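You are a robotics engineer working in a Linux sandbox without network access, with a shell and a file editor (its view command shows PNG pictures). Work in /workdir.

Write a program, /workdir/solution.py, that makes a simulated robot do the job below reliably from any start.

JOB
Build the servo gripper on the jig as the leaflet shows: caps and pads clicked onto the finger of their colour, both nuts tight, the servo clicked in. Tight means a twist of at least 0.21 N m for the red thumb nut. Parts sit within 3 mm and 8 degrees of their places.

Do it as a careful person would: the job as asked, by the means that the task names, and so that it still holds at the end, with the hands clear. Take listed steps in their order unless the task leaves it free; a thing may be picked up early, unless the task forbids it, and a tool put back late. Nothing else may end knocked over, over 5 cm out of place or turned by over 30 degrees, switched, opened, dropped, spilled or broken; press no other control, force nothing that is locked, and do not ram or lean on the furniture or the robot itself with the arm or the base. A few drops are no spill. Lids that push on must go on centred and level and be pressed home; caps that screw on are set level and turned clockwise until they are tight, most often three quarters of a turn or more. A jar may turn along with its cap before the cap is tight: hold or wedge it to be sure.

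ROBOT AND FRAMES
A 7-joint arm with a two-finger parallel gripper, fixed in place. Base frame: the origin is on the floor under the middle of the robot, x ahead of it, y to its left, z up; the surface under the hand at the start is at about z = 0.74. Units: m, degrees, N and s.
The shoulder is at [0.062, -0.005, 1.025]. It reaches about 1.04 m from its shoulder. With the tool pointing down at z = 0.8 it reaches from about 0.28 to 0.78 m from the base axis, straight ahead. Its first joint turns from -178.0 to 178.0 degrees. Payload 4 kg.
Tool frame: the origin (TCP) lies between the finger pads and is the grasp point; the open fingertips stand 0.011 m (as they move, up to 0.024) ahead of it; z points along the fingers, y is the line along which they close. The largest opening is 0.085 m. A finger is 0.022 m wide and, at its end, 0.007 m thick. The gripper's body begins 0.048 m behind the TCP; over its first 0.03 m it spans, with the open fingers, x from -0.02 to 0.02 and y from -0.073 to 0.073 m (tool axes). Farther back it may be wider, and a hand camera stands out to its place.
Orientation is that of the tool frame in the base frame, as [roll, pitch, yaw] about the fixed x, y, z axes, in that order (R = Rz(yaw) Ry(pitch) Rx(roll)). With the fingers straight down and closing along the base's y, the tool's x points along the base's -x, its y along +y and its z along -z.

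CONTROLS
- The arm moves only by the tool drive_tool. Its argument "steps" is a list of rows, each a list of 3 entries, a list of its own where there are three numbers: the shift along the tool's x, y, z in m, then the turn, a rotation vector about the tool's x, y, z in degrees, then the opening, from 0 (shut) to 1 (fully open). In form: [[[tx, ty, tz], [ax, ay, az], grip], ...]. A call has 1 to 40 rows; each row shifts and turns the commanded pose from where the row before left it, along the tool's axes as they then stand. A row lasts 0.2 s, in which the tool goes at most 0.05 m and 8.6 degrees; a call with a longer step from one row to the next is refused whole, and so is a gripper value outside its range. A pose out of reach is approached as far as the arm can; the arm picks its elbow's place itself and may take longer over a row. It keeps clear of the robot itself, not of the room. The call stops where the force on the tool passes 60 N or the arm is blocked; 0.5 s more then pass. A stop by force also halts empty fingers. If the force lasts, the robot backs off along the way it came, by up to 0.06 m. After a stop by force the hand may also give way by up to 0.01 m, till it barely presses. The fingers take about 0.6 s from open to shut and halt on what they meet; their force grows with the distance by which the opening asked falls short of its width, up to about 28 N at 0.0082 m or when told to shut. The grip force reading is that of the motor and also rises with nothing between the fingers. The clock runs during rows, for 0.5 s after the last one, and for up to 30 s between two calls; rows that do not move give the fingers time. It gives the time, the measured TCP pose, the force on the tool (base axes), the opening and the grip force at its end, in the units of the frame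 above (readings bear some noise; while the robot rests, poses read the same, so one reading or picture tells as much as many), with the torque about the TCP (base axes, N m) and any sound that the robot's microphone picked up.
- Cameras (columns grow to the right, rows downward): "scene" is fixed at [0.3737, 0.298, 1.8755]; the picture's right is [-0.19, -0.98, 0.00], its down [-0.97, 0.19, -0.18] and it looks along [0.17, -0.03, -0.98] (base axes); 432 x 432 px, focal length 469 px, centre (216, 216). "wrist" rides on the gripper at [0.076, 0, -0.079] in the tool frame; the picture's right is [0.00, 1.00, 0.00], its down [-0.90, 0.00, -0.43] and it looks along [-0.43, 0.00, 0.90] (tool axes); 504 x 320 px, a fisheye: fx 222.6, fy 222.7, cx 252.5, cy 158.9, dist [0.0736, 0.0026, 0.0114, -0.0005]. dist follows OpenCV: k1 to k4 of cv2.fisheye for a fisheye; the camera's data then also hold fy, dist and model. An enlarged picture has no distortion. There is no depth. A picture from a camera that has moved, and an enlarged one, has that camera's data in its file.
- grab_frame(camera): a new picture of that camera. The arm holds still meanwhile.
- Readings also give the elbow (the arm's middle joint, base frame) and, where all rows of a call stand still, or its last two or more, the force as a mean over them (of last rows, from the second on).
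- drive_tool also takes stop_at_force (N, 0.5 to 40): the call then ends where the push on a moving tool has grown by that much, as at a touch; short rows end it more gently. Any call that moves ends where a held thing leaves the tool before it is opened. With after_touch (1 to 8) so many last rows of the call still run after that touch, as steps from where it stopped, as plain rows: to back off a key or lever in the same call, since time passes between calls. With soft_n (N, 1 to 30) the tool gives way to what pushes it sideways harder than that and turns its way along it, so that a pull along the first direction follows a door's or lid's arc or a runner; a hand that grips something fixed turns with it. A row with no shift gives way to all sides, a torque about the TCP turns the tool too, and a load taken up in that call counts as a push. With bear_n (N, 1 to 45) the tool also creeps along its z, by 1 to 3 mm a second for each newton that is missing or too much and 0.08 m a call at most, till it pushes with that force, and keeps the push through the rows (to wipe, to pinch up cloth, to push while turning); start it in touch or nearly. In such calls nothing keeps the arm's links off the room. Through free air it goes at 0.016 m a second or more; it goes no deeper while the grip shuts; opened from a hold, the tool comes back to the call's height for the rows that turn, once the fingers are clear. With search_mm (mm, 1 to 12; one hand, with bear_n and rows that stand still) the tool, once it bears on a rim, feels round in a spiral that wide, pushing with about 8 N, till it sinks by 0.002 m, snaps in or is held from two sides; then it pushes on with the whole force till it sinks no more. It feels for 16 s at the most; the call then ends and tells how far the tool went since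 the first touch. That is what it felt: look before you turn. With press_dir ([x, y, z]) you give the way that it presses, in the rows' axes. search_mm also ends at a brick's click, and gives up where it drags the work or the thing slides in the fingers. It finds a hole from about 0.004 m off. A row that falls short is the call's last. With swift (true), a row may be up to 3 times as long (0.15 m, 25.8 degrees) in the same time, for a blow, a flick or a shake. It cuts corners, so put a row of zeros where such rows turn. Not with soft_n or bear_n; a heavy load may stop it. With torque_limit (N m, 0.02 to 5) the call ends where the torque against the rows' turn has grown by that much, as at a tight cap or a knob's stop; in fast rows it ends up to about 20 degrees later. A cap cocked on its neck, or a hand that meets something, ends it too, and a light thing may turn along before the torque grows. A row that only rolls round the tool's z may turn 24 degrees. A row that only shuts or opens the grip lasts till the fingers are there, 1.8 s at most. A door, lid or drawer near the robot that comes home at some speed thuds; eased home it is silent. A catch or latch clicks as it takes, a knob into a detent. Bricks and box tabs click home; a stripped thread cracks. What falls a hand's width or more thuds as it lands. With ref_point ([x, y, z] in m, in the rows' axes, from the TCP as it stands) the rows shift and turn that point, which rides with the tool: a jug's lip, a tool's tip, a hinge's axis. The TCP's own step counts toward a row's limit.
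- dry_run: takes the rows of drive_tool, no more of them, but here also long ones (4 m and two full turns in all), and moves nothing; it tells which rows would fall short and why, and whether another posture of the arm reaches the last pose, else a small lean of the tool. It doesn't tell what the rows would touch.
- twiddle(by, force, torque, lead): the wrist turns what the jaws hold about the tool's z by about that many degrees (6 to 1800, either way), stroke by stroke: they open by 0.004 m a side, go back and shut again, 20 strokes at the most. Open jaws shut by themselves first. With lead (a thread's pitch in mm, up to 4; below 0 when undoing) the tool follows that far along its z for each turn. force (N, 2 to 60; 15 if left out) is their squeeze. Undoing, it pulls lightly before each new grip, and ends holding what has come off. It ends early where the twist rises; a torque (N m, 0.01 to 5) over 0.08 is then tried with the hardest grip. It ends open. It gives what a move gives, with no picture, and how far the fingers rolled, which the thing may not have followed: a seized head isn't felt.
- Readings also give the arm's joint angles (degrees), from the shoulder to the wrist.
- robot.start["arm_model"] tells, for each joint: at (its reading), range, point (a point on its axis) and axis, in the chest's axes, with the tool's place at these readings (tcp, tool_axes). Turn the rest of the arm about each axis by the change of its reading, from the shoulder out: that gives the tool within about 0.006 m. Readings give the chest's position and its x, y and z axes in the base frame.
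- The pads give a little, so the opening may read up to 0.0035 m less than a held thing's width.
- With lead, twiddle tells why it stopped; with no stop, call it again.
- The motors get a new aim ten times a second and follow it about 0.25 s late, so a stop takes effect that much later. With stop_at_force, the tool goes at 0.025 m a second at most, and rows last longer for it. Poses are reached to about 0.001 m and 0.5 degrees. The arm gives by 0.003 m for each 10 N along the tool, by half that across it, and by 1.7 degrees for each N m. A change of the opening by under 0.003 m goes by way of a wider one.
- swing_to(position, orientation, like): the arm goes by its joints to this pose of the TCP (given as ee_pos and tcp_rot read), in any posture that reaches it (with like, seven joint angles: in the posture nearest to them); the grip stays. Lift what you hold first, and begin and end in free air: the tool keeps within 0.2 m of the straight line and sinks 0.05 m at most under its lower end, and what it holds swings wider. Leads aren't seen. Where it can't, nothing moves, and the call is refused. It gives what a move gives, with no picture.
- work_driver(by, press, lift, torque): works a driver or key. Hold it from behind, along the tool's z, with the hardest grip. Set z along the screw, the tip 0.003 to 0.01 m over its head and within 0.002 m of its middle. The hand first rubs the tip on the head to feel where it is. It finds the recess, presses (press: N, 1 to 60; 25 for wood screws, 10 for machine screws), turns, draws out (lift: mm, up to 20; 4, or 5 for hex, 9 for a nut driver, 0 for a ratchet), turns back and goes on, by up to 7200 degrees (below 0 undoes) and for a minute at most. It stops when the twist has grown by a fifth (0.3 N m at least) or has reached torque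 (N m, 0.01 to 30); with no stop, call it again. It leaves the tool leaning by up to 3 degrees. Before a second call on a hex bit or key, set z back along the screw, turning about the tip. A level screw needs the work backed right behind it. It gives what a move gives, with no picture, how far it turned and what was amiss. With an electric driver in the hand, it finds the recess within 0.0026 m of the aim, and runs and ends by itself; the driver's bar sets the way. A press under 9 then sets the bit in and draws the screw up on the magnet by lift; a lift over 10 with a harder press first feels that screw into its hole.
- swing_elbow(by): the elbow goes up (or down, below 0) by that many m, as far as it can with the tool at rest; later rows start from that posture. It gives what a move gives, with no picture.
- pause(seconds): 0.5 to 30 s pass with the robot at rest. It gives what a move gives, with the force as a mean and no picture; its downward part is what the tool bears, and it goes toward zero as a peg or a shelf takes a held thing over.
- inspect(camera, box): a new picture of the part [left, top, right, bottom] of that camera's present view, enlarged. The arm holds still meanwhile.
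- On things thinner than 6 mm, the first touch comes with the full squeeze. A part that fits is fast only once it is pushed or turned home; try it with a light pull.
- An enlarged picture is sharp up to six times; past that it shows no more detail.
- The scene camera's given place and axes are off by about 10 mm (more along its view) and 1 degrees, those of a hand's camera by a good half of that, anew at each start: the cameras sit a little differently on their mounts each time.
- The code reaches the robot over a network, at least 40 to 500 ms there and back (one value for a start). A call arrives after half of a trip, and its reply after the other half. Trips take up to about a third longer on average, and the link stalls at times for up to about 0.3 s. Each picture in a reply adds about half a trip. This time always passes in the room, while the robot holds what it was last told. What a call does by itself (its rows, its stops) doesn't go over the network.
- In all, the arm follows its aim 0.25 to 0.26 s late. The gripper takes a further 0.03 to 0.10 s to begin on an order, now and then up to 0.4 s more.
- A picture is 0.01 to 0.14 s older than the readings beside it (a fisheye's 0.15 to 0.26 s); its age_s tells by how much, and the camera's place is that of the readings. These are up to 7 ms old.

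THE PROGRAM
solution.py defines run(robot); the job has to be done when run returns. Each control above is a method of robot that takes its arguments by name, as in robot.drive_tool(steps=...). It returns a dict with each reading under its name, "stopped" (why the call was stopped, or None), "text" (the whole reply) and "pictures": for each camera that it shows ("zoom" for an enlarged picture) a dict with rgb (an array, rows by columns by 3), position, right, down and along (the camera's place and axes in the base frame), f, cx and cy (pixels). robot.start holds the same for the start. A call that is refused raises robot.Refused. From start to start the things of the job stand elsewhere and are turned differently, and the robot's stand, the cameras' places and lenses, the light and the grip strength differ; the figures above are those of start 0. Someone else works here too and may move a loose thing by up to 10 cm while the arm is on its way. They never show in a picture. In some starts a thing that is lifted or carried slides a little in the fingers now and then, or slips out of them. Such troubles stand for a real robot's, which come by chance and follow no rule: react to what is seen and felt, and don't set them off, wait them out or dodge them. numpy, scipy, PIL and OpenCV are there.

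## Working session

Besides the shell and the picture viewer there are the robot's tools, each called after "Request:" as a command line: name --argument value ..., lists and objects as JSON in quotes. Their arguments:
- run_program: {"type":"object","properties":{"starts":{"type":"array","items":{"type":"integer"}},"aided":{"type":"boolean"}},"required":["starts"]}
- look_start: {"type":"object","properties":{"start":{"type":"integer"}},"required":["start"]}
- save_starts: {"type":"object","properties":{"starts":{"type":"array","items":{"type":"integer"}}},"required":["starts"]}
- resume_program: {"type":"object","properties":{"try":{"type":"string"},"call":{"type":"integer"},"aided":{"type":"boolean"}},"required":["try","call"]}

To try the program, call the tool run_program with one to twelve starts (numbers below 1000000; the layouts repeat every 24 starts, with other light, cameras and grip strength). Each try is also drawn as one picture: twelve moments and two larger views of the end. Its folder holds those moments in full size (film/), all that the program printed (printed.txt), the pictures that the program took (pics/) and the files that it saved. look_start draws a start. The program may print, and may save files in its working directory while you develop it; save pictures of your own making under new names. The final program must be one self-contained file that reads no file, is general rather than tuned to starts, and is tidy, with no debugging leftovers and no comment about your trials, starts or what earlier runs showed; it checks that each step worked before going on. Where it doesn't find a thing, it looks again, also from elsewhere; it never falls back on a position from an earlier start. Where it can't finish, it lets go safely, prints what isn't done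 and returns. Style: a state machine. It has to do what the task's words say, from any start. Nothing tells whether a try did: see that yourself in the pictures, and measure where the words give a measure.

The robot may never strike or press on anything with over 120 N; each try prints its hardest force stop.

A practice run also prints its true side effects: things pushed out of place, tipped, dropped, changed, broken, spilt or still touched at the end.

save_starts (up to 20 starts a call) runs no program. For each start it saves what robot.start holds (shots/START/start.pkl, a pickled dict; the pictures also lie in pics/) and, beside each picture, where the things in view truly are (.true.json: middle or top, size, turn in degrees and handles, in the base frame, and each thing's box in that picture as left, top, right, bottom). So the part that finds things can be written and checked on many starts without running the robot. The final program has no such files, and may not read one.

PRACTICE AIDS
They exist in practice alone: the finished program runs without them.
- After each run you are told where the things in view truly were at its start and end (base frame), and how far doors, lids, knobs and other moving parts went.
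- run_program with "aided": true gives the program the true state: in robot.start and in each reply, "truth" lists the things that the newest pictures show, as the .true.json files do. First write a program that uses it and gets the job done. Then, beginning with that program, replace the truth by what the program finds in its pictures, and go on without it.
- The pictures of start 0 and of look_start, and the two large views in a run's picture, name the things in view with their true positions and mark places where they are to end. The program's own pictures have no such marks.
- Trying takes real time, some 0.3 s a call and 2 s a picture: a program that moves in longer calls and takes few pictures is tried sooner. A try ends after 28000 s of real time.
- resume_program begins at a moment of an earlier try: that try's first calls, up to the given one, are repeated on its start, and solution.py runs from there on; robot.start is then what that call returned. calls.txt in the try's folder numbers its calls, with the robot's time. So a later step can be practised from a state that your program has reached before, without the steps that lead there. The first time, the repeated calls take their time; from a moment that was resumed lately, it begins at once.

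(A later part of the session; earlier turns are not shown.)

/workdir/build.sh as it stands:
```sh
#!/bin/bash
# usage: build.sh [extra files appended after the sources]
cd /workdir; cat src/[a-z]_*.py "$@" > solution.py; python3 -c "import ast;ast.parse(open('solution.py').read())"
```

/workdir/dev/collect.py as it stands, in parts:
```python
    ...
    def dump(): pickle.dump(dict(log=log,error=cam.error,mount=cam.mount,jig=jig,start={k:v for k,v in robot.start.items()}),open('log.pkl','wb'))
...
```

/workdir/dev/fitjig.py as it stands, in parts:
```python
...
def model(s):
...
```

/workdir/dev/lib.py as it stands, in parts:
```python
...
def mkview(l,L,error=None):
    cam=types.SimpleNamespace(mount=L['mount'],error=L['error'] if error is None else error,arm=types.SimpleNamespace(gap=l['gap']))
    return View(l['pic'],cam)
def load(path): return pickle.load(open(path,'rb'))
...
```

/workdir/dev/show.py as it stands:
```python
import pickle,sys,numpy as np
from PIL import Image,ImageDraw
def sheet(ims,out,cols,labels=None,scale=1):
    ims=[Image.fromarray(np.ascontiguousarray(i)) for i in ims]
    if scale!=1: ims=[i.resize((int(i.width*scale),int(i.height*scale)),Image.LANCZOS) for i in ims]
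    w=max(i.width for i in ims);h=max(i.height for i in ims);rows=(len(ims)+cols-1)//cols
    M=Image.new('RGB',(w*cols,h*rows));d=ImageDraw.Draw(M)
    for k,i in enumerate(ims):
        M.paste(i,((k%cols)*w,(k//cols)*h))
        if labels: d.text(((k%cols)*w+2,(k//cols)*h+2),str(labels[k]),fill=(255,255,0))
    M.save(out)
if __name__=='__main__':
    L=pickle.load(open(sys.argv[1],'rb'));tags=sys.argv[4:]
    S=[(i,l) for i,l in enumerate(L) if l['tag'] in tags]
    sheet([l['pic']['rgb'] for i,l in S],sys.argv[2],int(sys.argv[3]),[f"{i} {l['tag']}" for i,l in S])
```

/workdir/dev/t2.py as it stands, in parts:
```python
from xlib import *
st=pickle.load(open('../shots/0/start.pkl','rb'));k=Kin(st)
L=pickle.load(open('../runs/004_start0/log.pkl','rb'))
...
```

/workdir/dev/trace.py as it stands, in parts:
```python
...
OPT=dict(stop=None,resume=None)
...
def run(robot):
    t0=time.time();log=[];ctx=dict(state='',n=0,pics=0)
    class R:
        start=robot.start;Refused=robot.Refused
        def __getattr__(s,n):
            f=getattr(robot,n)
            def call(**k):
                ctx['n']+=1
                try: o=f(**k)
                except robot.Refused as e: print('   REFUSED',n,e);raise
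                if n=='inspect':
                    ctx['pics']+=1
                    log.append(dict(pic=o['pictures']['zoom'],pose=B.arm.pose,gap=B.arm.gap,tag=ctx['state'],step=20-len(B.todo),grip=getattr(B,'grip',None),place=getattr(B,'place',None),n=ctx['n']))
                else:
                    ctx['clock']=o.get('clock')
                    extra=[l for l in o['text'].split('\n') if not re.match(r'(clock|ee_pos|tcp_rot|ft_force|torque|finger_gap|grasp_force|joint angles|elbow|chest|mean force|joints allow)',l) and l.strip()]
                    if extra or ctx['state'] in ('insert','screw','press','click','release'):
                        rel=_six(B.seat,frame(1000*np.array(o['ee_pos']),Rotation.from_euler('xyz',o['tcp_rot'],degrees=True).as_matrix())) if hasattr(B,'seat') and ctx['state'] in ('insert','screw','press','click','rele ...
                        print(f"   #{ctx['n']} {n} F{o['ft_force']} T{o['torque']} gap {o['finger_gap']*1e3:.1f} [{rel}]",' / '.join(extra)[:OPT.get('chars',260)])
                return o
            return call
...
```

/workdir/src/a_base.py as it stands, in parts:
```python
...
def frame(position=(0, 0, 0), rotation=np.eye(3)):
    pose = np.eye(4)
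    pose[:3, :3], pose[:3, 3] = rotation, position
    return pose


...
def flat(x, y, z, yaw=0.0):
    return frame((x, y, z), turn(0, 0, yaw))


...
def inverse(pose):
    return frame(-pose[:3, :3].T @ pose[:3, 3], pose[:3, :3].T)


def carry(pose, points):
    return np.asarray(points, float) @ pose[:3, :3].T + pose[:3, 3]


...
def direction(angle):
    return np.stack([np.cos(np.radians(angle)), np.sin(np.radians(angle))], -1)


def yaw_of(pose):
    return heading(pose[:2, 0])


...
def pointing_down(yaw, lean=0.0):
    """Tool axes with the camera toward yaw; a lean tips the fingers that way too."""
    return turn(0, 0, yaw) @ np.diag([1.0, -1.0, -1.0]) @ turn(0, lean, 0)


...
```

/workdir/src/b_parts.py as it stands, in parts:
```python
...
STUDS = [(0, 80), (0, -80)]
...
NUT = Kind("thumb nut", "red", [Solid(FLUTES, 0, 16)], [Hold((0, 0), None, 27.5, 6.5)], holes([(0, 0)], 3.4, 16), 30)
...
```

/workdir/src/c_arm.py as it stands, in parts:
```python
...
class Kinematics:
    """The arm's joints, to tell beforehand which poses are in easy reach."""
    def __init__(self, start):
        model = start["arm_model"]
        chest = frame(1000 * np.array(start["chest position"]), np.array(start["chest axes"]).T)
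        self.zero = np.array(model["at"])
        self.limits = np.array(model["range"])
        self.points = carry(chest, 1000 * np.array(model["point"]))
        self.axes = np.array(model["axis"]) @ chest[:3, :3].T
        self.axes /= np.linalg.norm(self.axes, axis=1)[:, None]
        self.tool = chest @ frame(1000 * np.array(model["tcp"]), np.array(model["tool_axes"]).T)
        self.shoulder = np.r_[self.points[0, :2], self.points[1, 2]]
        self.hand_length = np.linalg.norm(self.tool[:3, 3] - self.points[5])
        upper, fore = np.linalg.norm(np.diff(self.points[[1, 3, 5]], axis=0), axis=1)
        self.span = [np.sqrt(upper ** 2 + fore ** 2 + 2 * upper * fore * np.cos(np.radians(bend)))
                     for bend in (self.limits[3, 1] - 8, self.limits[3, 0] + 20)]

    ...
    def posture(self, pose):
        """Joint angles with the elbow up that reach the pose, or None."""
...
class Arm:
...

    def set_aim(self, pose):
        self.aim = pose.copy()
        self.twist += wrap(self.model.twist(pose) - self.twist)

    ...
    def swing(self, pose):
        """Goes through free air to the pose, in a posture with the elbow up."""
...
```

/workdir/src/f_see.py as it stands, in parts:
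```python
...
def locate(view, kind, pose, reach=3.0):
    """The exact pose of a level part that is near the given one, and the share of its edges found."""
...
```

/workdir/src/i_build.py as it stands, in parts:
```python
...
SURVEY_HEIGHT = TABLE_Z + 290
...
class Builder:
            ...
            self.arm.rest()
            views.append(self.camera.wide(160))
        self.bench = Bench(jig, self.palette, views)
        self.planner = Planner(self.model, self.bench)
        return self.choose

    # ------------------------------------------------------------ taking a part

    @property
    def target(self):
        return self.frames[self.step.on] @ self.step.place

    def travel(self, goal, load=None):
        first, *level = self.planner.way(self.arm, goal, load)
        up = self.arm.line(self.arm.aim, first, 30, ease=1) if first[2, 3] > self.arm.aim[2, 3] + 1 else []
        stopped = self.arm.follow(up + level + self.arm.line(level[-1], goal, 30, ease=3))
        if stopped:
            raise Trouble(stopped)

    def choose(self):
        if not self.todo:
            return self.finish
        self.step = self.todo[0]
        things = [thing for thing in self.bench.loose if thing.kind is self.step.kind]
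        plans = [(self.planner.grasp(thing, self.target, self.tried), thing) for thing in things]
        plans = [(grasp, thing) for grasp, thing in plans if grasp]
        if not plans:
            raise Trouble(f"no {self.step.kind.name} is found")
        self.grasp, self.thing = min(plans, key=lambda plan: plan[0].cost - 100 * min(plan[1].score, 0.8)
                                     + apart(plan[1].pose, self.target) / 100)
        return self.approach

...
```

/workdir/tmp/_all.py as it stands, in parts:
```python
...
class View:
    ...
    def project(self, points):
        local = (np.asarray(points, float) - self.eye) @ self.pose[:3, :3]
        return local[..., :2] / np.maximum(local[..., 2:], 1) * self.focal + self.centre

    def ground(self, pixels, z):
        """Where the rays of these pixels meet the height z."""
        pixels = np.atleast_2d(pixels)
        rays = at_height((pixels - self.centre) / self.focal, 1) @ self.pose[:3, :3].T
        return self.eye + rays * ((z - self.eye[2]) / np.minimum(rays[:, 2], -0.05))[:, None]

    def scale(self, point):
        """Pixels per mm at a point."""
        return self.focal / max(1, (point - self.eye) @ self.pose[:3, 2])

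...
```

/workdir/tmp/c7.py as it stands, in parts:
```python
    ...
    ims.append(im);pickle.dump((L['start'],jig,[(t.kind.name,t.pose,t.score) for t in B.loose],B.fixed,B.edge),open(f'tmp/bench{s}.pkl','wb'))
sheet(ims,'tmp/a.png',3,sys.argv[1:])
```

```bash
cd /workdir && python3 - <<'E'
s=open('dev/trace.py').read()
s=s.replace("""    class R:
        start=robot.start;Refused=robot.Refused
""","""    st=robot.start
    if OPT['resume']:
        d=os.path.dirname(OPT['resume'])
        st=dict(pickle.load(open(d+'/start.pkl' if os.path.exists(d+'/start.pkl') else '/workdir/shots/0/start.pkl','rb')))
        first_pose=dict(st);st.update({k:v for k,v in robot.pause(seconds=0.5).items() if k!='pictures'});ctx['n']=OPT.get('call',0)+1
    pickle.dump(first_pose if OPT['resume'] else st,open('start.pkl','wb'))
    class R:
        start=st;Refused=robot.Refused
""")
open('dev/trace.py','w').write(s)
s=open('src/i_build.py').read()
s=s.replace("""    def choose(self):
        if not self.todo:
            return self.finish
""","""    def unwind(self):
        \"\"\"Brings the arm, with the hand empty, back to its usual posture.\"\"\"
        azimuth = self.model.azimuth(self.frames["jig"][:3, 3])
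        pose = frame((*self.model.shoulder[:2] + 400 * direction(azimuth), SURVEY_HEIGHT + 10), pointing_down(azimuth))
        self.travel(frame(pose[:3, 3], pointing_down(azimuth + self.arm.twist)))
        print('unwind',self.arm.joints.round(),self.arm.swing(pose),self.arm.joints.round())
        return self.choose

    def choose(self):
        if not self.todo:
            return self.finish
        if self.arm.wound_up:
            return self.unwind
""")
open('src/i_build.py','w').write(s)
s=open('src/c_arm.py').read()
s=s.replace("""    def set_aim(self, pose):""","""    @property
    def wound_up(self):
        return abs(self.joints[2]) > 45 or abs(self.joints[4]) > 80 or self.joints[5] < 0

    def set_aim(self, pose):""")
open('src/c_arm.py','w').write(s)
import pickle
print(pickle.load(open('shots/0/start.pkl','rb'))['arm_model']['range'])
E
cat > dev/opt.py <<'E'
STATES='find_jig calibrate survey search unwind choose approach pick park carry_over align insert click press screw release check finish lost recover give_up'.split()
OPT.update(resume='/workdir/runs/009_start0/snap7.pkl',call=196,chars=400)
E
./build.sh dev/trace.py
```

```text
[[-175.0, 175.0], [-126.0, 126.0], [-175.0, 175.0], [2.0, 145.0], [-175.0, 175.0], [-117.0, 117.0], [-175.0, 175.0]]
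```

Request:
resume_program --try "009_start0" --call 196

```text
start 0: the program ran to its end; ended at 955 s after 270 calls; force stops 0; side effects: none; picture: runs/011_start0/film.png
truly, at the start (base frame, m): black palm plate middle [0.524, 0.331, 0.759], turned -77.0 degrees; orange finger middle [0.503, -0.003, 0.754], turned -93.0 degrees; orange gear arm middle [0.719, 0.017, 0.745], turned 7.0 degrees; white link middle [0.65, -0.093, 0.745], turned -99.0 degrees; green finger middle [0.612, 0.562, 0.754], turned -94.0 degrees; green gear arm middle [0.73, 0.421, 0.745], turned -143.0 degrees; white link middle [0.79, 0.548, 0.745], turned 115.0 degrees; brass pinion middle [0.535, -0.206, 0.749], turned -95.0 degrees; blue cover plate middle [0.565, 0.437, 0.747], turned -85.0 degrees; metal spacer middle [0.732, -0.114, 0.746], turned -107.0 degrees; metal spacer middle [0.61, -0.032, 0.746], turned -174.0 degrees; orange retaining cap middle [0.628, 0.017, 0.747], turned 168.0 degrees; orange retaining cap middle [0.451, -0.105, 0.747], turned 32.0 degrees; orange fingertip pad middle [0.464, 0.25, 0.75], turned -45.0 degrees; green retaining cap middle [0.427, -0.149, 0.747], turned 113.0 degrees; green retaining cap middle [0.829, -0.116, 0.747], turned 62.0 degrees
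truly, at the end (base frame, m): black palm plate middle [0.585, 0.17, 0.767], turned -90.0 degrees; orange finger middle [0.669, 0.108, 0.762], turned -90.0 degrees; orange gear arm middle [0.587, 0.126, 0.764], turned -90.0 degrees; white link middle [0.644, 0.219, 0.764], turned -115.0 degrees; green finger middle [0.669, 0.232, 0.762], turned -90.0 degrees; green gear arm middle [0.587, 0.213, 0.764], turned -90.0 degrees; white link middle [0.643, 0.12, 0.764], turned -64.0 degrees; brass pinion middle [0.549, 0.162, 0.768], turned -53.0 degrees; blue cover plate middle [0.563, 0.449, 0.747], turned -84.0 degrees; metal spacer middle [0.513, 0.174, 0.766], turned -70.0 degrees; metal spacer middle [0.72, 0.194, 0.754], turned 126.0 degrees; orange retaining cap middle [0.607, 0.091, 0.776], turned -175.0 degrees; orange retaining cap middle [0.657, 0.091, 0.776], turned 62.0 degrees; orange fingertip pad middle [0.723, 0.124, 0.769], turned -92.0 degrees; green retaining cap middle [0.607, 0.249, 0.776], turned 171.0 degrees; green retaining cap middle [0.657, 0.249, 0.776], turned 88.0 degrees
 drive_tool F[-0.3, 0.4, 0.7] T[0.03, 0.0, -0.03] gap 66.1 [-0.72 -0.53 -1.09 -0.19 0.09 -0.23] 
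   #442 drive_tool F[-0.8, 0.0, -0.1] T[0.02, -0.01, 0.03] gap 66.1 [0.18 -0.82 -62.38 -0.09 0.19 -0.23] 
    locate pic37 share 0.39 off -2.19 -0.93 0.00 -0.00 0.00 -0.10
== step 17 thumb nut call 444 clock 785.1 real 591 q [ 13.  43. -10.  82.   9.  55. -25.]
    settle pic38 share 0.64 score 0.90 at 317.03 -34.01 moved 1.2
  pick builds=True cost 0.1 lean 0 twist 6 open 38 hold [0 0]
    held_pose pic39 share 0.57 mid-shift(tool) 1.28 -0.37 0.44 turn 0.20 0.31 0.07 gap 28.1
   #456 drive_tool F[0.5, 0.8, -0.8] T[0.01, -0.01, 0.01] gap 28.1 [-0.20 -1.17 -11.34 0.00 0.31 -0.13] 
   #457 drive_tool F[3.3, -0.6, 0.2] T[0.02, 0.03, 0.02] gap 28.1 [0.13 0.27 -6.84 0.00 0.51 -0.02] 
   #458 drive_tool F[-0.4, -0.2, 0.7] T[0.02, -0.03, -0.05] gap 28.1 [0.21 0.32 -6.84 0.00 0.41 -0.02] stopped in row 4: the force on the tool changed by as much as was asked; the commanded pose now lies on the row's line, as far along as the tool got
  screw call 458
   #459 twiddle F[0.9, 0.3, -0.6] T[-0.03, -0.02, -0.01] gap 41.7 [-0.26 1.54 -5.03 0.03 0.08 -170.03] fingers rolled: 910.0 / strokes: 6
   #460 twiddle F[0.1, 0.1, -0.7] T[-0.02, 0.02, -0.02] gap 41.7 [0.25 0.67 -3.24 0.21 -0.20 -169.93] fingers rolled: 900.0 / strokes: 6
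   #461 drive_tool F[-1.6, -0.8, -0.2] T[-0.02, 0.04, 0.01] gap 41.7 [0.25 0.67 -3.34 0.21 -0.20 -169.93] 
   #462 drive_tool F[-0.4, 1.3, 0.8] T[0.0, -0.02, 0.01] gap 38.0 [0.30 0.58 -3.34 0.21 -0.20 -169.93] 
   #463 drive_tool F[-0.7, 0.4, 0.7] T[0.0, -0.02, -0.02] gap 38.0 [-0.25 0.78 -63.64 0.06 -0.22 -170.03] 
    locate pic40 share 0.87 off -0.65 -0.72 0.00 -0.00 -0.00 -12.07
== step 18 thumb nut call 465 clock 952.0 real 1062 q [  30.   55.   36.   58.  -29.   76. -159.]
   #466 drive_tool F[0.2, -0.1, -0.7] T[0.0, -0.02, 0.01] gap 85.2 [] out of reach, approached as far as the arm can: row 8 (row 8: joint 7 at its end (1 is at the shoulder); short by 0.016 m and 8.0 degrees)
Traceback (most recent call last):
  File "solution.py", line 1633, in run
    try: B.run()
         ~~~~~^^
  File "solution.py", line 1348, in run
    state = state()
  File "solution.py", line 1627, in g
    return f()
  File "solution.py", line 1449, in approach
    self.travel(self.grasp.hover)
    ~~~~~~~~~~~^^^^^^^^^^^^^^^^^^
  File "solution.py", line 1420, in travel
    raise Trouble(stopped)
<run_path>.Trouble: out of reach
END done 18 calls 466 pics 41 real 1065
```

```bash
cd /workdir && cut -c1-260 runs/011_start0/printed.txt | sed -e 's/drive_tool //; s/stopped in row \([0-9]*\): the force on the tool changed by as much as was asked; the commanded pose now lies on the row.s line, as far along as the tool got/STOP\1/' | head -150
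```

```text
== step 7 link call 197 clock None real 1 q [ 15.  54. -13.  59.  12.  68.  38.]
    settle pic0 share 0.81 score 0.88 at -377.46 206.22 moved 1.9
  pick builds=False cost 40.2 lean 52 twist 34 open 57 hold [0 0]
    settle pic3 share 0.83 score 0.87 at -348.22 257.12 moved 1.1
  pick builds=False cost 43.7 lean 52 twist 17 open 84 hold [0 0]
  park call 218
  unwind call 223
unwind [ 72.  38.  96.  94. -38.  91. -28.] True [18. 14. -0. 92.  0. 75.  0.]
    settle pic6 share 0.79 score 0.83 at -157.31 28.34 moved 1.0
  pick builds=True cost 2.1 lean 0 twist -47 open 28 hold [0 0]
    held_pose pic7 share 0.76 mid-shift(tool) 0.41 -0.22 0.29 turn 0.18 0.54 -0.21 gap 17.8
   #241 F[0.5, 0.2, 0.8] T[0.01, 0.03, -0.02] gap 17.8 [-0.36 -0.38 -18.62 -0.22 0.04 -0.11] 
   #242 F[0.4, -0.4, -0.4] T[-0.04, 0.02, 0.0] gap 17.8 [0.02 0.54 -14.02 -0.02 -0.16 -0.01] 
   #243 F[-0.8, -1.9, 2.7] T[-0.15, -0.02, -0.03] gap 17.8 [0.24 0.31 0.37 -0.02 0.14 0.09] 
   #244 F[-0.2, -2.7, -0.1] T[-0.06, -0.02, -0.06] gap 17.8 [0.32 0.35 0.07 -0.02 -0.06 -0.01] 
   #245 F[0.4, -0.1, 0.3] T[-0.06, -0.02, -0.01] gap 28.4 [-0.50 -0.25 -0.02 -0.02 -0.06 -0.01] 
   #246 F[-0.6, -0.9, 0.5] T[0.01, 0.0, -0.01] gap 28.4 [-0.01 -0.45 -60.93 -0.02 -0.06 0.09] 
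    locate pic8 share 0.88 off -0.02 0.13 -0.00 -0.00 0.00 -0.08
== step 8 green pad call 248 clock 448.5 real 120 q [ 20.  50.  17.  68. -15.  64. -66.]
    settle pic9 share 0.85 score 0.91 at 370.76 137.03 moved 0.7
  pick builds=True cost 0.4 lean 0 twist 7 open 26 hold [0 0]
    held_pose pic10 share 0.96 mid-shift(tool) -1.58 -0.56 1.18 turn 0.10 1.22 0.09 gap 15.7
   #260 F[0.5, -0.3, 0.0] T[-0.01, 0.03, 0.01] gap 15.7 [-0.60 0.09 -17.24 0.29 0.22 -0.11] 
   #261 F[0.0, 0.2, 0.0] T[-0.01, 0.01, -0.01] gap 15.7 [-0.90 -0.03 -12.63 0.29 0.22 -0.11] 
   #262 F[2.1, -0.2, 0.9] T[-0.01, -0.1, 0.0] gap 15.7 [-0.69 -0.65 1.46 0.29 0.42 -0.11] heard: snap
   #263 F[-5.9, -2.4, 17.1] T[-0.09, 0.02, 0.11] gap 15.7 [0.01 -1.04 1.55 -0.01 0.42 -0.31] 
   #264 F[2.9, -0.5, 0.5] T[0.02, -0.2, -0.06] gap 15.7 [-0.49 -0.85 1.36 -0.01 0.22 -0.11] 
   #265 F[0.1, -0.4, -0.4] T[0.01, -0.02, -0.01] gap 26.0 [-1.29 -0.06 1.88 -0.01 0.22 -0.01] 
   #266 F[1.1, 0.4, 0.1] T[0.02, -0.01, 0.02] gap 26.0 [-1.86 0.55 -57.62 -0.11 0.22 -0.01] 
    locate pic11 share 0.67 off 0.30 -0.47 -0.00 0.00 -0.00 0.05
== step 9 orange pad call 268 clock 483.7 real 168 q [ 18.  68.   4.  26.  -3.  87. -16.]
    settle pic12 share 0.84 score 0.96 at -80.87 -121.38 moved 0.1
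  pick builds=True cost 4.4 lean 0 twist 14 open 26 hold [0 0]
    held_pose pic13 share 0.98 mid-shift(tool) 0.27 0.48 1.30 turn 0.08 -2.75 -1.18 gap 15.9
   #280 F[-1.1, 0.1, 0.2] T[0.01, 0.02, 0.03] gap 15.9 [0.20 -0.72 -16.76 0.06 -0.05 -0.14] 
   #281 F[-0.8, -0.5, 2.7] T[-0.02, 0.05, -0.04] gap 15.9 [-0.34 0.08 -13.49 0.06 -0.15 -0.14] 
   #282 F[0.2, -2.4, 5.2] T[-0.08, 0.04, 0.04] gap 15.9 [0.03 -0.05 -0.25 -0.04 0.05 -0.14] 
   #283 F[-5.8, -4.1, 19.2] T[-0.1, 0.35, 0.01] gap 15.3 [0.68 -0.17 0.68 0.06 -0.15 -0.14] heard: snap
   #284 F[3.4, -1.3, 0.7] T[-0.06, -0.02, 0.0] gap 15.3 [0.39 -0.16 0.47 -0.04 0.05 -0.14] 
   #285 F[0.0, 0.3, 0.2] T[0.02, 0.02, -0.03] gap 26.2 [0.59 -0.36 0.47 -0.24 -0.15 -0.14] 
   #286 F[0.0, 0.3, -1.0] T[0.02, -0.03, -0.01] gap 26.2 [2.52 -1.39 -58.90 -0.24 -0.15 -0.14] 
    locate pic14 share 0.76 off 0.81 -0.35 0.00 0.00 -0.00 -1.52
== step 10 green cap call 288 clock 518.9 real 221 q [ 12.  58.   4.  48.  -3.  72. -11.]
    settle pic15 share 0.94 score 0.90 at 318.47 -158.89 moved 0.4
  pick builds=True cost 0.1 lean 0 twist -7 open 26 hold [0 0]
    held_pose pic16 share 0.73 mid-shift(tool) 1.26 -0.18 0.94 turn -0.24 -0.11 -0.99 gap 16.1
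   #300 F[-0.8, -0.4, 0.0] T[-0.02, -0.02, -0.01] gap 16.1 [0.29 -0.66 -9.66 -0.04 0.09 0.12] 
   #301 F[2.4, 1.2, 2.3] T[0.03, -0.04, 0.01] gap 16.1 [-0.82 -0.92 -5.76 -0.04 0.29 0.12] 
   #302 F[2.1, 0.7, 5.0] T[0.01, 0.02, -0.02] gap 16.1 [-0.18 -0.42 -1.06 -0.04 0.29 0.12] 
   #303 F[-4.8, -4.3, 21.1] T[-0.1, 0.1, -0.04] gap 16.1 [0.62 -0.42 0.14 -0.14 0.29 0.12] heard: snap
   #304 F[2.6, 0.9, 0.1] T[0.04, -0.08, 0.0] gap 16.1 [0.49 -0.38 0.04 -0.04 0.29 0.12] 
   #305 F[-0.1, -0.1, 0.6] T[0.01, 0.01, 0.04] gap 26.1 [-0.36 -1.32 -0.65 -0.04 0.19 0.12] 
   #306 F[-0.4, 0.0, -1.0] T[-0.01, -0.01, 0.0] gap 26.1 [-1.52 -1.15 -61.46 -0.04 0.29 0.12] 
    locate pic17 share 0.89 off 0.41 0.48 -0.00 0.00 -0.00 1.27
== step 11 green cap call 308 clock 553.9 real 264 q [22. 48. -4. 68.  4. 64.  3.]
    settle pic18 share 0.97 score 0.91 at 285.74 243.24 moved 0.2
  pick builds=False cost 20.5 lean 12 twist -6 open 26 hold [0 0]
  park call 316
    settle pic19 share 0.88 score 0.90 at 147.89 120.23 moved 0.4
  pick builds=True cost 0.0 lean 0 twist -3 open 26 hold [0 0]
    held_pose pic20 share 0.88 mid-shift(tool) 0.14 -0.27 1.15 turn -0.06 -1.52 -0.01 gap 15.9
   #333 F[0.6, 0.5, 0.1] T[0.0, -0.04, -0.04] gap 15.9 [-0.30 -0.52 -10.17 -0.16 0.08 -0.01] 
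   #334 F[0.9, 0.3, 0.4] T[-0.01, -0.03, -0.03] gap 15.9 [-0.80 -1.44 -5.08 -0.17 0.08 0.09] 
   #335 F[0.5, -1.3, 3.3] T[-0.04, -0.04, -0.01] gap 15.9 [-0.10 -1.42 -0.66 -0.17 0.18 0.09] 
   #336 F[-5.3, -3.4, 19.7] T[-0.14, 0.11, -0.02] gap 15.9 [0.07 -0.64 0.55 -0.06 0.38 -0.01] heard: snap
   #337 F[2.4, -0.8, 0.0] T[0.03, -0.11, 0.0] gap 15.9 [-0.02 -0.66 0.44 -0.17 0.18 0.09] 
   #338 F[-0.1, 0.2, -0.4] T[-0.02, -0.04, 0.01] gap 26.2 [-1.00 -1.24 0.32 -0.17 0.18 0.09] 
   #339 F[0.6, 0.4, 0.2] T[-0.02, -0.01, 0.01] gap 26.2 [1.75 -1.31 -60.23 -0.17 0.18 0.09] 
    locate pic21 share 0.88 off 0.49 0.81 -0.00 0.00 -0.00 -0.09
== step 12 orange cap call 341 clock 609.4 real 343 q [22. 54. -1. 55.  1. 69. -8.]
    settle pic22 share 0.80 score 0.91 at 152.39 42.86 moved 0.5
  pick builds=True cost 0.0 lean 0 twist -3 open 26 hold [0 0]
    held_pose pic23 share 0.96 mid-shift(tool) -0.18 -0.31 1.07 turn -0.07 -1.82 0.99 gap 16.0
   #353 F[-0.7, 0.0, -0.3] T[0.0, 0.0, 0.01] gap 16.0 [0.07 -0.69 -9.44 0.05 -0.02 0.13] 
   #354 F[0.4, 0.6, 1.2] T[-0.05, -0.02, 0.01] gap 16.0 [-0.04 -1.51 -4.84 0.05 -0.02 0.13] 
   #355 F[-0.7, -0.6, 3.1] T[-0.01, 0.02, 0.01] gap 16.0 [0.21 -0.76 0.27 0.05 -0.02 0.13] 
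   #356 F[-7.4, -2.3, 19.7] T[-0.04, 0.12, -0.03] gap 16.0 [-0.16 -0.33 1.56 0.05 0.28 0.13] heard: snap
   #357 F[0.5, -0.2, 0.6] T[-0.04, -0.08, -0.02] gap 16.0 [-0.57 -0.35 1.45 0.05 0.18 0.13] 
   #358 F[0.4, -0.5, 1.5] T[0.0, -0.03, -0.01] gap 25.9 [-0.75 -0.81 1.34 0.05 0.08 0.13] 
   #359 F[0.7, -0.1, 0.2] T[0.0, 0.0, -0.04] gap 25.9 [1.63 -0.10 -57.51 0.05 0.18 0.13] 
    locate pic24 share 0.96 off 0.53 0.68 -0.00 0.00 -0.00 -0.72
== step 13 orange cap call 361 clock 640.5 real 392 q [ 8. 42. -3. 82.  2. 54.  5.]
    settle pic25 share 0.84 score 0.90 at 274.25 -134.10 moved 0.5
  pick builds=True cost 0.0 lean 0 twist -0 open 26 hold [0 0]
    held_pose pic26 share 0.93 mid-shift(tool) -1.09 -0.27 1.20 turn -0.17 -1.74 -0.78 gap 16.0
   #373 F[0.5, 0.5, -0.2] T[0.01, 0.01, -0.01] gap 16.0 [0.97 -0.39 -8.65 0.12 -0.14 -0.05] 
   #374 F[-0.9, -1.5, 2.3] T[-0.02, 0.04, -0.02] gap 16.0 [0.80 -0.59 -4.55 0.02 -0.24 0.05] 
   #375 F[-0.5, -1.4, 3.5] T[-0.04, 0.04, 0.0] gap 16.0 [0.62 -0.38 -0.25 0.12 -0.14 -0.05] 
   #376 F[-9.8, -2.6, 20.9] T[-0.08, 0.2, -0.01] gap 16.0 [0.56 0.13 0.94 0.12 -0.04 -0.05] heard: snap
   #377 F[-2.3, 0.0, 0.8] T[0.01, 0.0, -0.01] gap 16.0 [0.56 0.13 0.84 0.12 -0.04 -0.05] 
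   #378 F[-0.3, 0.0, -0.9] T[-0.02, 0.02, 0.0] gap 25.7 [1.26 0.20 1.06 0.12 -0.04 -0.05] 
   #379 F[0.6, 0.1, 0.2] T[-0.04, 0.0, 0.02] gap 25.7 [2.32 -0.28 -58.33 0.12 -0.14 -0.05] 
    locate pic27 share 0.91 off 0.73 0.14 -0.00 0.00 0.00 -0.60
== step 14 spacer call 381 clock 673.2 real 442 q [ 7. 48. -2. 68.  1. 62.  5.]
    settle pic28 share 0.71 score 0.81 at 200.98 24.71 moved 0.8
  pick builds=True cost 0.0 lean 0 twist 2 open 26 hold [0 0]
    held_pose pic29 share 0.68 mid-shift(tool) -1.38 -0.41 0.28 turn 0.18 2.04 -1.04 gap 16.5
   #393 F[-0.2, 0.3, 0.1] T[-0.05, 0.01, -0.05] gap 16.5 [1.21 -1.41 -28.64 -0.01 0.34 -0.14] 
   #394 F[-2.1, 1.2, 5.9] T[0.0, 0.08, 0.0] gap 16.5 [1.80 -1.17 -27.66 0.19 0.04 -0.14] 
   #395 F[1.0, -0.5, 0.6] T[0.02, -0.01, 0.01] gap 16.5 [3.15 -0.95 -26.11 0.19 0.34 -0.24] STOP7
   #396 F[0.6, -0.5, -0.4] T[-0.02, 0.01, 0.03] gap 16.5 [3.14 -0.95 -26.21 0.19 0.34 -0.24] 
   #397 F[1.0, -1.1, -0.3] T[0.0, 0.01, 0.0] gap 26.1 [3.66 -1.75 -25.93 0.19 0.34 -0.24] 
   #398 F[0.2, 0.5, -1.5] T[0.02, 0.01, 0.01] gap 26.1 [1.74 -0.13 -87.29 0.19 0.44 -0.24] 
    locate pic30 share 0.25 off -2.27 -0.53 0.00 0.00 0.00 0.16
== step 15 spacer call 400 clock 702.2 real 484 q [16. 55. -0. 52.  0. 76. -1.]
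    settle pic31 share 0.81 score 0.84 at 284.10 146.42 moved 0.1
  pick builds=True cost 0.8 lean 0 twist -49 open 26 hold [0 0]
   #405 F[-0.3, -0.4, 1.0] T[0.0, 0.02, 0.0] gap 25.6 [] STOP14
    settle pic32 share 0.89 score 0.84 at 284.12 146.92 moved 0.3
  pick builds=True cost 1.1 lean 0 twist -66 open 26 hold [0 0]
    held_pose pic33 share 0.71 mid-shift(tool) 2.04 -0.22 0.35 turn 0.05 0.42 0.48 gap 16.0
   #418 F[0.0, -0.6, -0.5] T[-0.01, -0.05, 0.04] gap 16.0 [3.54 -0.17 -28.75 0.15 -0.08 -0.12] 
   #419 F[0.1, 0.4, 5.4] T[-0.06, 0.0, -0.01] gap 16.0 [5.53 -0.55 -27.17 0.15 0.22 -0.12] 
   #420 F[-0.9, -0.2, 0.2] T[0.0, 0.01, -0.01] gap 16.0 [8.64 -0.73 -19.69 0.15 0.92 -0.02] STOP8
   #421 F[-0.1, -0.7, -0.1] T[0.02, 0.01, 0.01] gap 16.0 [8.55 -0.76 -20.09 0.15 0.92 -0.02] 
   #422 F[-0.4, 0.2, -0.7] T[0.01, 0.01, -0.03] gap 26.2 [8.55 -0.76 -20.09 0.15 0.92 -0.02] 
   #423 F[-0.4, -0.3, 0.3] T[-0.01, -0.02, -0.02] gap 26.2 [7.74 -0.50 -79.89 0.15 1.02 -0.02] 
    locate pic34 share 0.31 off 0.06 1.70 -0.00 0.00 -0.00 -0.15
== step 16 cover call 425 clock 745.3 real 543 q [17. 34. -6. 95.  4. 50. -9.]
    settle pic35 share 0.91 score 0.95 at -267.09 -20.02 moved 1.6
  pick builds=True cost 0.9 lean 0 twist -36 open 66 hold [ 0 -3]
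   #433 F[-0.4, 0.4, 1.5] T[0.01, 0.02, 0.0] gap 0.2 [] stopped in row 3: the held thing left the tool; the commanded pose is now the measured one
    held_pose pic36 share 0.31 mid-shift(tool) -1.72 0.43 0.17 turn 0.11 -1.41 -0.23 gap 0.2
   #437 F[0.4, 0.2, 0.2] T[-0.01, 0.04, 0.0] gap 0.2 [-0.52 -0.30 -17.59 -0.10 0.09 0.27] 
   #438 F[-0.1, 0.6, 0.0] T[-0.01, 0.02, 0.02] gap 0.2 [-0.35 0.79 -12.28 -0.10 0.09 0.27] 
   #439 F[-0.8, -0.1, 1.3] T[-0.01, 0.0, -0.01] gap 0.2 [-0.72 -0.53 -1.29 -0.10 -0.01 0.17] STOP8
   #440 F[-0.7, 0.7, 0.2] T[0.0, 0.02, -0.02] gap 0.2 [-0.61 -0.53 -1.38 -0.10 0.09 0.27] 
   #441 F[-0.3, 0.4, 0.7] T[0.03, 0.0, -0.03] gap 66.1 [-0.72 -0.53 -1.09 -0.19 0.09 -0.23] 
   #442 F[-0.8, 0.0, -0.1] T[0.02, -0.01, 0.03] gap 66.1 [0.18 -0.82 -62.38 -0.09 0.19 -0.23] 
    locate pic37 share 0.39 off -2.19 -0.93 0.00 -0.00 0.00 -0.10
== step 17 thumb nut call 444 clock 785.1 real 591 q [ 13.  43. -10.  82.   9.  55. -25.]
    settle pic38 share 0.64 score 0.90 at 317.03 -34.01 moved 1.2
  pick builds=True cost 0.1 lean 0 twist 6 open 38 hold [0 0]
    held_pose pic39 share 0.57 mid-shift(tool) 1.28 -0.37 0.44 turn 0.20 0.31 0.07 gap 28.1
   #456 F[0.5, 0.8, -0.8] T[0.01, -0.01, 0.01] gap 28.1 [-0.20 -1.17 -11.34 0.00 0.31 -0.13] 
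   #457 F[3.3, -0.6, 0.2] T[0.02, 0.03, 0.02] gap 28.1 [0.13 0.27 -6.84 0.00 0.51 -0.02] 
   #458 F[-0.4, -0.2, 0.7] T[0.02, -0.03, -0.05] gap 28.1 [0.21 0.32 -6.84 0.00 0.41 -0.02] STOP4
  screw call 458
   #459 twiddle F[0.9, 0.3, -0.6] T[-0.03, -0.02, -0.01] gap 41.7 [-0.26 1.54 -5.03 0.03 0.08 -170.03] fingers rolled: 910.0 / strokes: 6
   #460 twiddle F[0.1, 0.1, -0.7] T[-0.02, 0.02, -0.02] gap 41.7 [0.25 0.67 -3.24 0.21 -0.20 -169.93] fingers rolled: 900.0 / strokes: 6
   #461 F[-1.6, -0.8, -0.2] T[-0.02, 0.04, 0.01] gap 41.7 [0.25 0.67 -3.34 0.21 -0.20 -169.93] 
   #462 F[-0.4, 1.3, 0.8] T[0.0, -0.02, 0.01] gap 38.0 [0.30 0.58 -3.34 0.21 -0.20 -169.93] 
   #463 F[-0.7, 0.4, 0.7] T[0.0, -0.02, -0.02] gap 38.0 [-0.25 0.78 -63.64 0.06 -0.22 -170.03] 
    locate pic40 share 0.87 off -0.65 -0.72 0.00 -0.00 -0.00 -12.07
== step 18 thumb nut call 465 clock 952.0 real 1062 q [  30.   55.   36.   58.  -29.   76. -159.]
   #466 F[0.2, -0.1, -0.7] T[0.0, -0.02, 0.01] gap 85.2 [] out of reach, approached as far as the arm can: row 8 (row 8: joint 7 at its end (1 is at the shoulder); short by 0.016 m and 8.0 degrees)
Traceback (most recent call last):
  File "solution.py", line 1633, in run
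    try: B.run()
         ~~~~~^^
```

View /workdir/runs/011_start0/film.png

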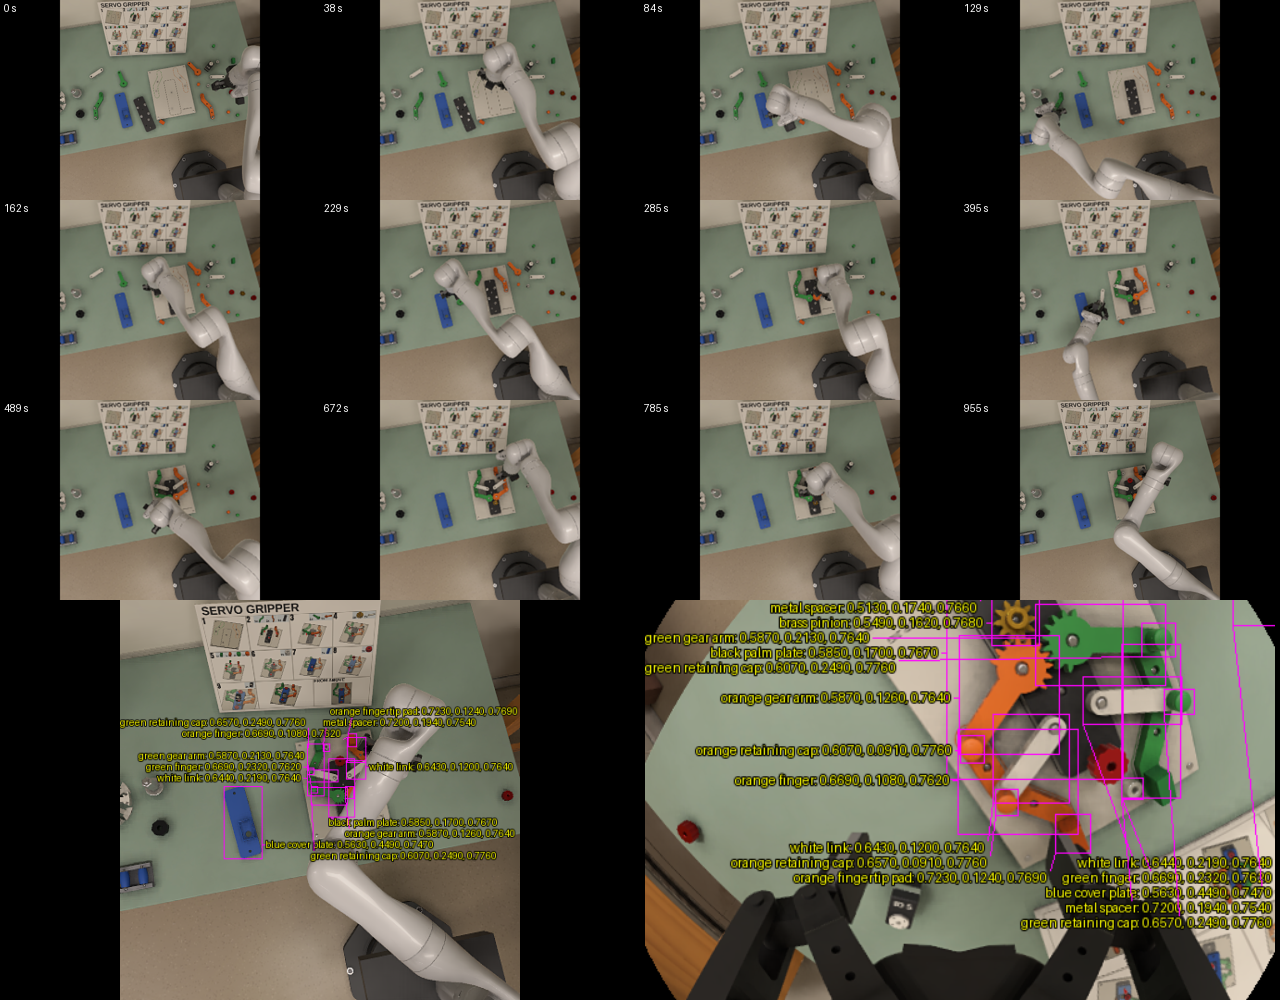

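```bash
cd /workdir && cat dev/lib.py; python3 - <<'E'
import pickle,cv2,numpy as np
L=pickle.load(open('runs/011_start0/log.pkl','rb'))
ims=[]
for i in (29,30,33,34,35,36,39,40):
    im=np.array(L['log'][i]['pic']['rgb']);s=400/max(im.shape[:2]);im=cv2.resize(im,None,fx=s,fy=s,interpolation=cv2.INTER_AREA)
    c=np.zeros((400,400,3),np.uint8);c[:im.shape[0],:im.shape[1]]=im;cv2.putText(c,str(i),(5,20),0,0.7,(255,255,0),2);ims.append(c)
cv2.imwrite('tmp/a.png',np.vstack([np.hstack(ims[:4]),np.hstack(ims[4:])])[...,::-1])
E
```

```text
import glob,pickle,json,sys,types,time
sys.path.insert(0,'/workdir/dev')
src=''.join(open(f).read() for f in sorted(glob.glob('/workdir/src/[a-z]_*.py')))
open('/workdir/tmp/_all.py','w').write(src)
exec(compile(src,'/workdir/tmp/_all.py','exec'))
from show import sheet
def mkview(l,L,error=None):
    cam=types.SimpleNamespace(mount=L['mount'],error=L['error'] if error is None else error,arm=types.SimpleNamespace(gap=l['gap']))
    return View(l['pic'],cam)
def load(path): return pickle.load(open(path,'rb'))
NAMES={'black palm plate':(PALM,(0,0)),'orange finger':(FINGERS['orange'],(-17,62)),'green finger':(FINGERS['green'],(17,62)),
 'orange gear arm':(GEAR_ARMS['orange'],(23.3,6.5)),'green gear arm':(GEAR_ARMS['green'],(-23,8)),'white link':(LINK,(0,0)),'brass pinion':(PINION,(0,0)),
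 'blue cover plate':(COVER,(0,0)),'metal spacer':(SPACER,(0,0)),'orange retaining cap':(CAPS['orange'],(0,0)),'green retaining cap':(CAPS['green'],(0,0)),
 'orange fingertip pad':(PADS['orange'],(0,0)),'green fingertip pad':(PADS['green'],(0,0)),'red thumb nut':(NUT,(0,0)),'servo':(SERVO,(0,0))}
def truth(s):
    out={}
    for c in ('scene','wrist'):
        for t in json.load(open(f'/workdir/shots/{s}/pics/000_{c}.true.json'))['things']:
            if t['name'] in NAMES:
                k,o=NAMES[t['name']]
                out[(t['name'],tuple(t['centre']))]=(k,flat(t['centre'][0]*1e3,t['centre'][1]*1e3,740,t['yaw'])@flat(-o[0],-o[1],0))
            else: print('unknown',t['name'])
    return list(out.values())
```

View /workdir/tmp/a.png

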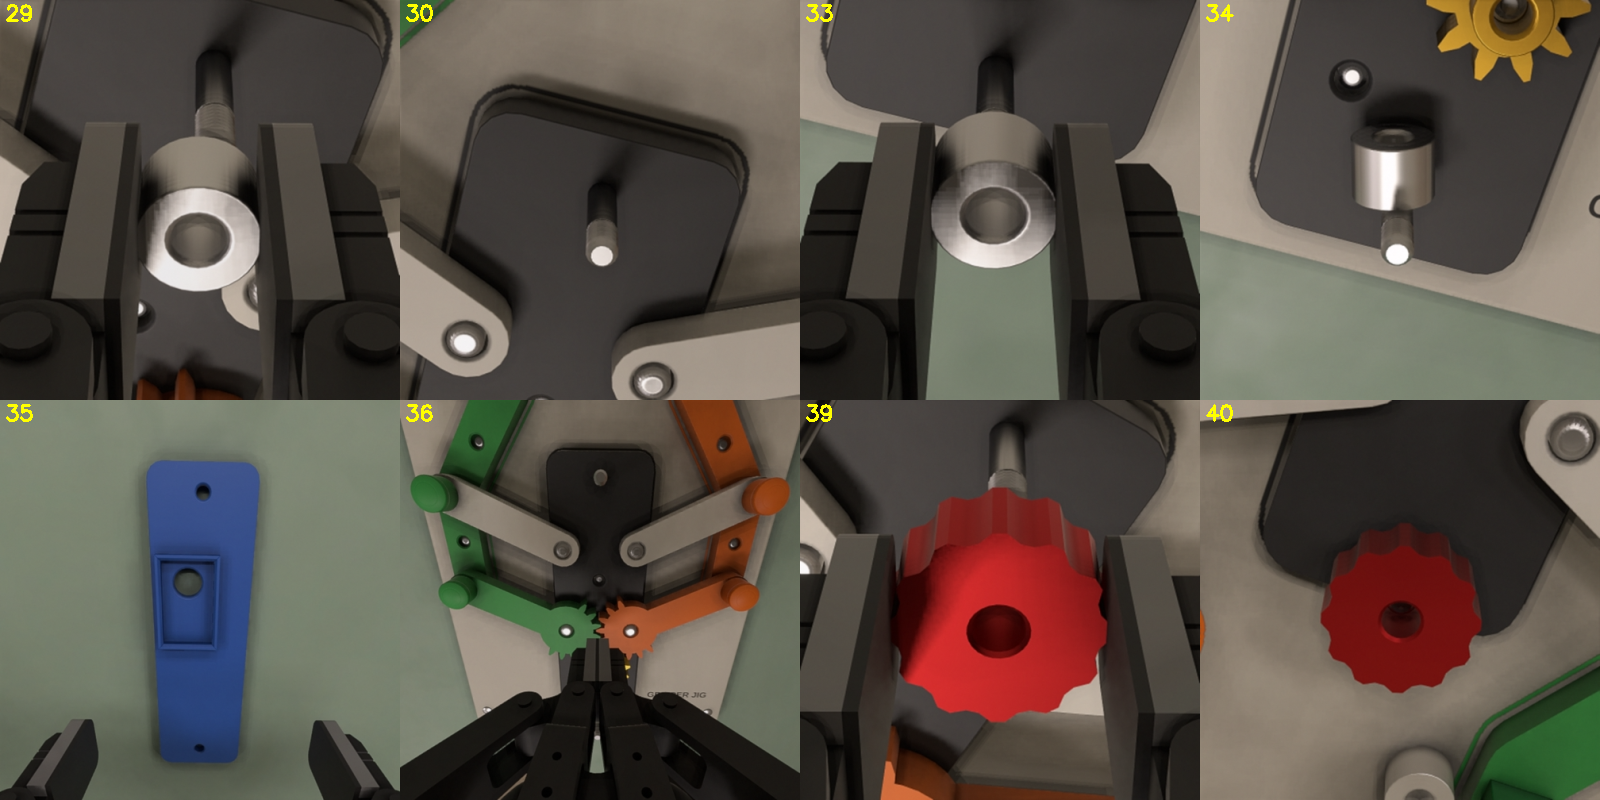

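```bash
cd /workdir && cat > tmp/d1.py <<'E'
exec(open('/workdir/dev/lib.py').read())
L=load('runs/011_start0/log.pkl');S=load('runs/011_start0/snap17.pkl')
palm=S['frames']['palm'];jig=S['frames']['jig']
print('palm in jig',(inverse(jig)@palm)[:3,3],yaw_of(inverse(jig)@palm))
for i,st in ((30,STUDS[0]),(34,STUDS[1])):
    v=mkview(L['log'][i],L);p=v.project(carry(palm,(*st,38)))
    g=v.rgb.mean(2);m=(g>225).astype(np.uint8);n,lab,stt,c=cv2.connectedComponentsWithStats(m)
    k=1+np.argmin(np.linalg.norm(c[1:]-p,axis=1));w=v.ground(c[k],748+38)[0]
    print(i,'stud top in palm',carry(inverse(palm),w),'diam',2*np.sqrt(stt[k,4]/np.pi)/v.scale(w),'view dir',(w-v.eye)/np.linalg.norm(w-v.eye))
v=mkview(L['log'][40],L)
for z in (37,36,35,34,33,32,31,30,29):
    p0=palm@flat(0,80,z);p,s=locate(v,NUT,p0);print(z,(inverse(p0)@p)[:3,3].round(2),round(s,2))
print(json.load(open('shots/0/pics/000_scene.true.json'))['things'][:2])
m=Kinematics(load('shots/0/start.pkl'));print(m.axes[6]@m.tool[:3,2])
E
python3 tmp/d1.py
```

```text
palm in jig [-0.31974399 -0.17447608  0.0005713 ] 0.1358820703652309
30 stud top in palm [-0.75942267 79.649826   38.28580756] diam 0.16388650929008403 view dir [-0.42944778 -0.10895373 -0.89649523]
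34 stud top in palm [ -0.73660822 -80.0441852   38.28708392] diam 3.6119576855151103 view dir [-0.41499891 -0.12070006 -0.90178013]
37 [ 2.05 -3.26 -0.  ] 0.63
36 [ 1.97 -3.   -0.  ] 0.74
35 [ 1.82 -2.54 -0.  ] 0.78
34 [ 1.65 -2.06 -0.  ] 0.75
33 [ 1.45 -1.59 -0.  ] 0.79
32 [ 1.29 -1.07 -0.  ] 0.84
31 [ 1.1  -0.62 -0.  ] 0.87
30 [ 0.95 -0.21  0.  ] 0.87
29 [0.81 0.16 0.  ] 0.86
[{'name': 'black palm plate', 'centre': [0.524, 0.331, 0.759], 'size': [0.056, 0.186, 0.038], 'yaw': -77.0, 'tilt': 0, 'foot_top_z': [0.74, 0.778], 'box': [159, 208, 207, 285]}, {'name': 'orange finger', 'centre': [0.503, -0.003, 0.754], 'size': [0.054, 0.144, 0.028], 'yaw': -93.0, 'tilt': 0, 'foot_top_z': [0.74, 0.768], 'box': [302, 202, 334, 258]}]
-1.000000020000003
```

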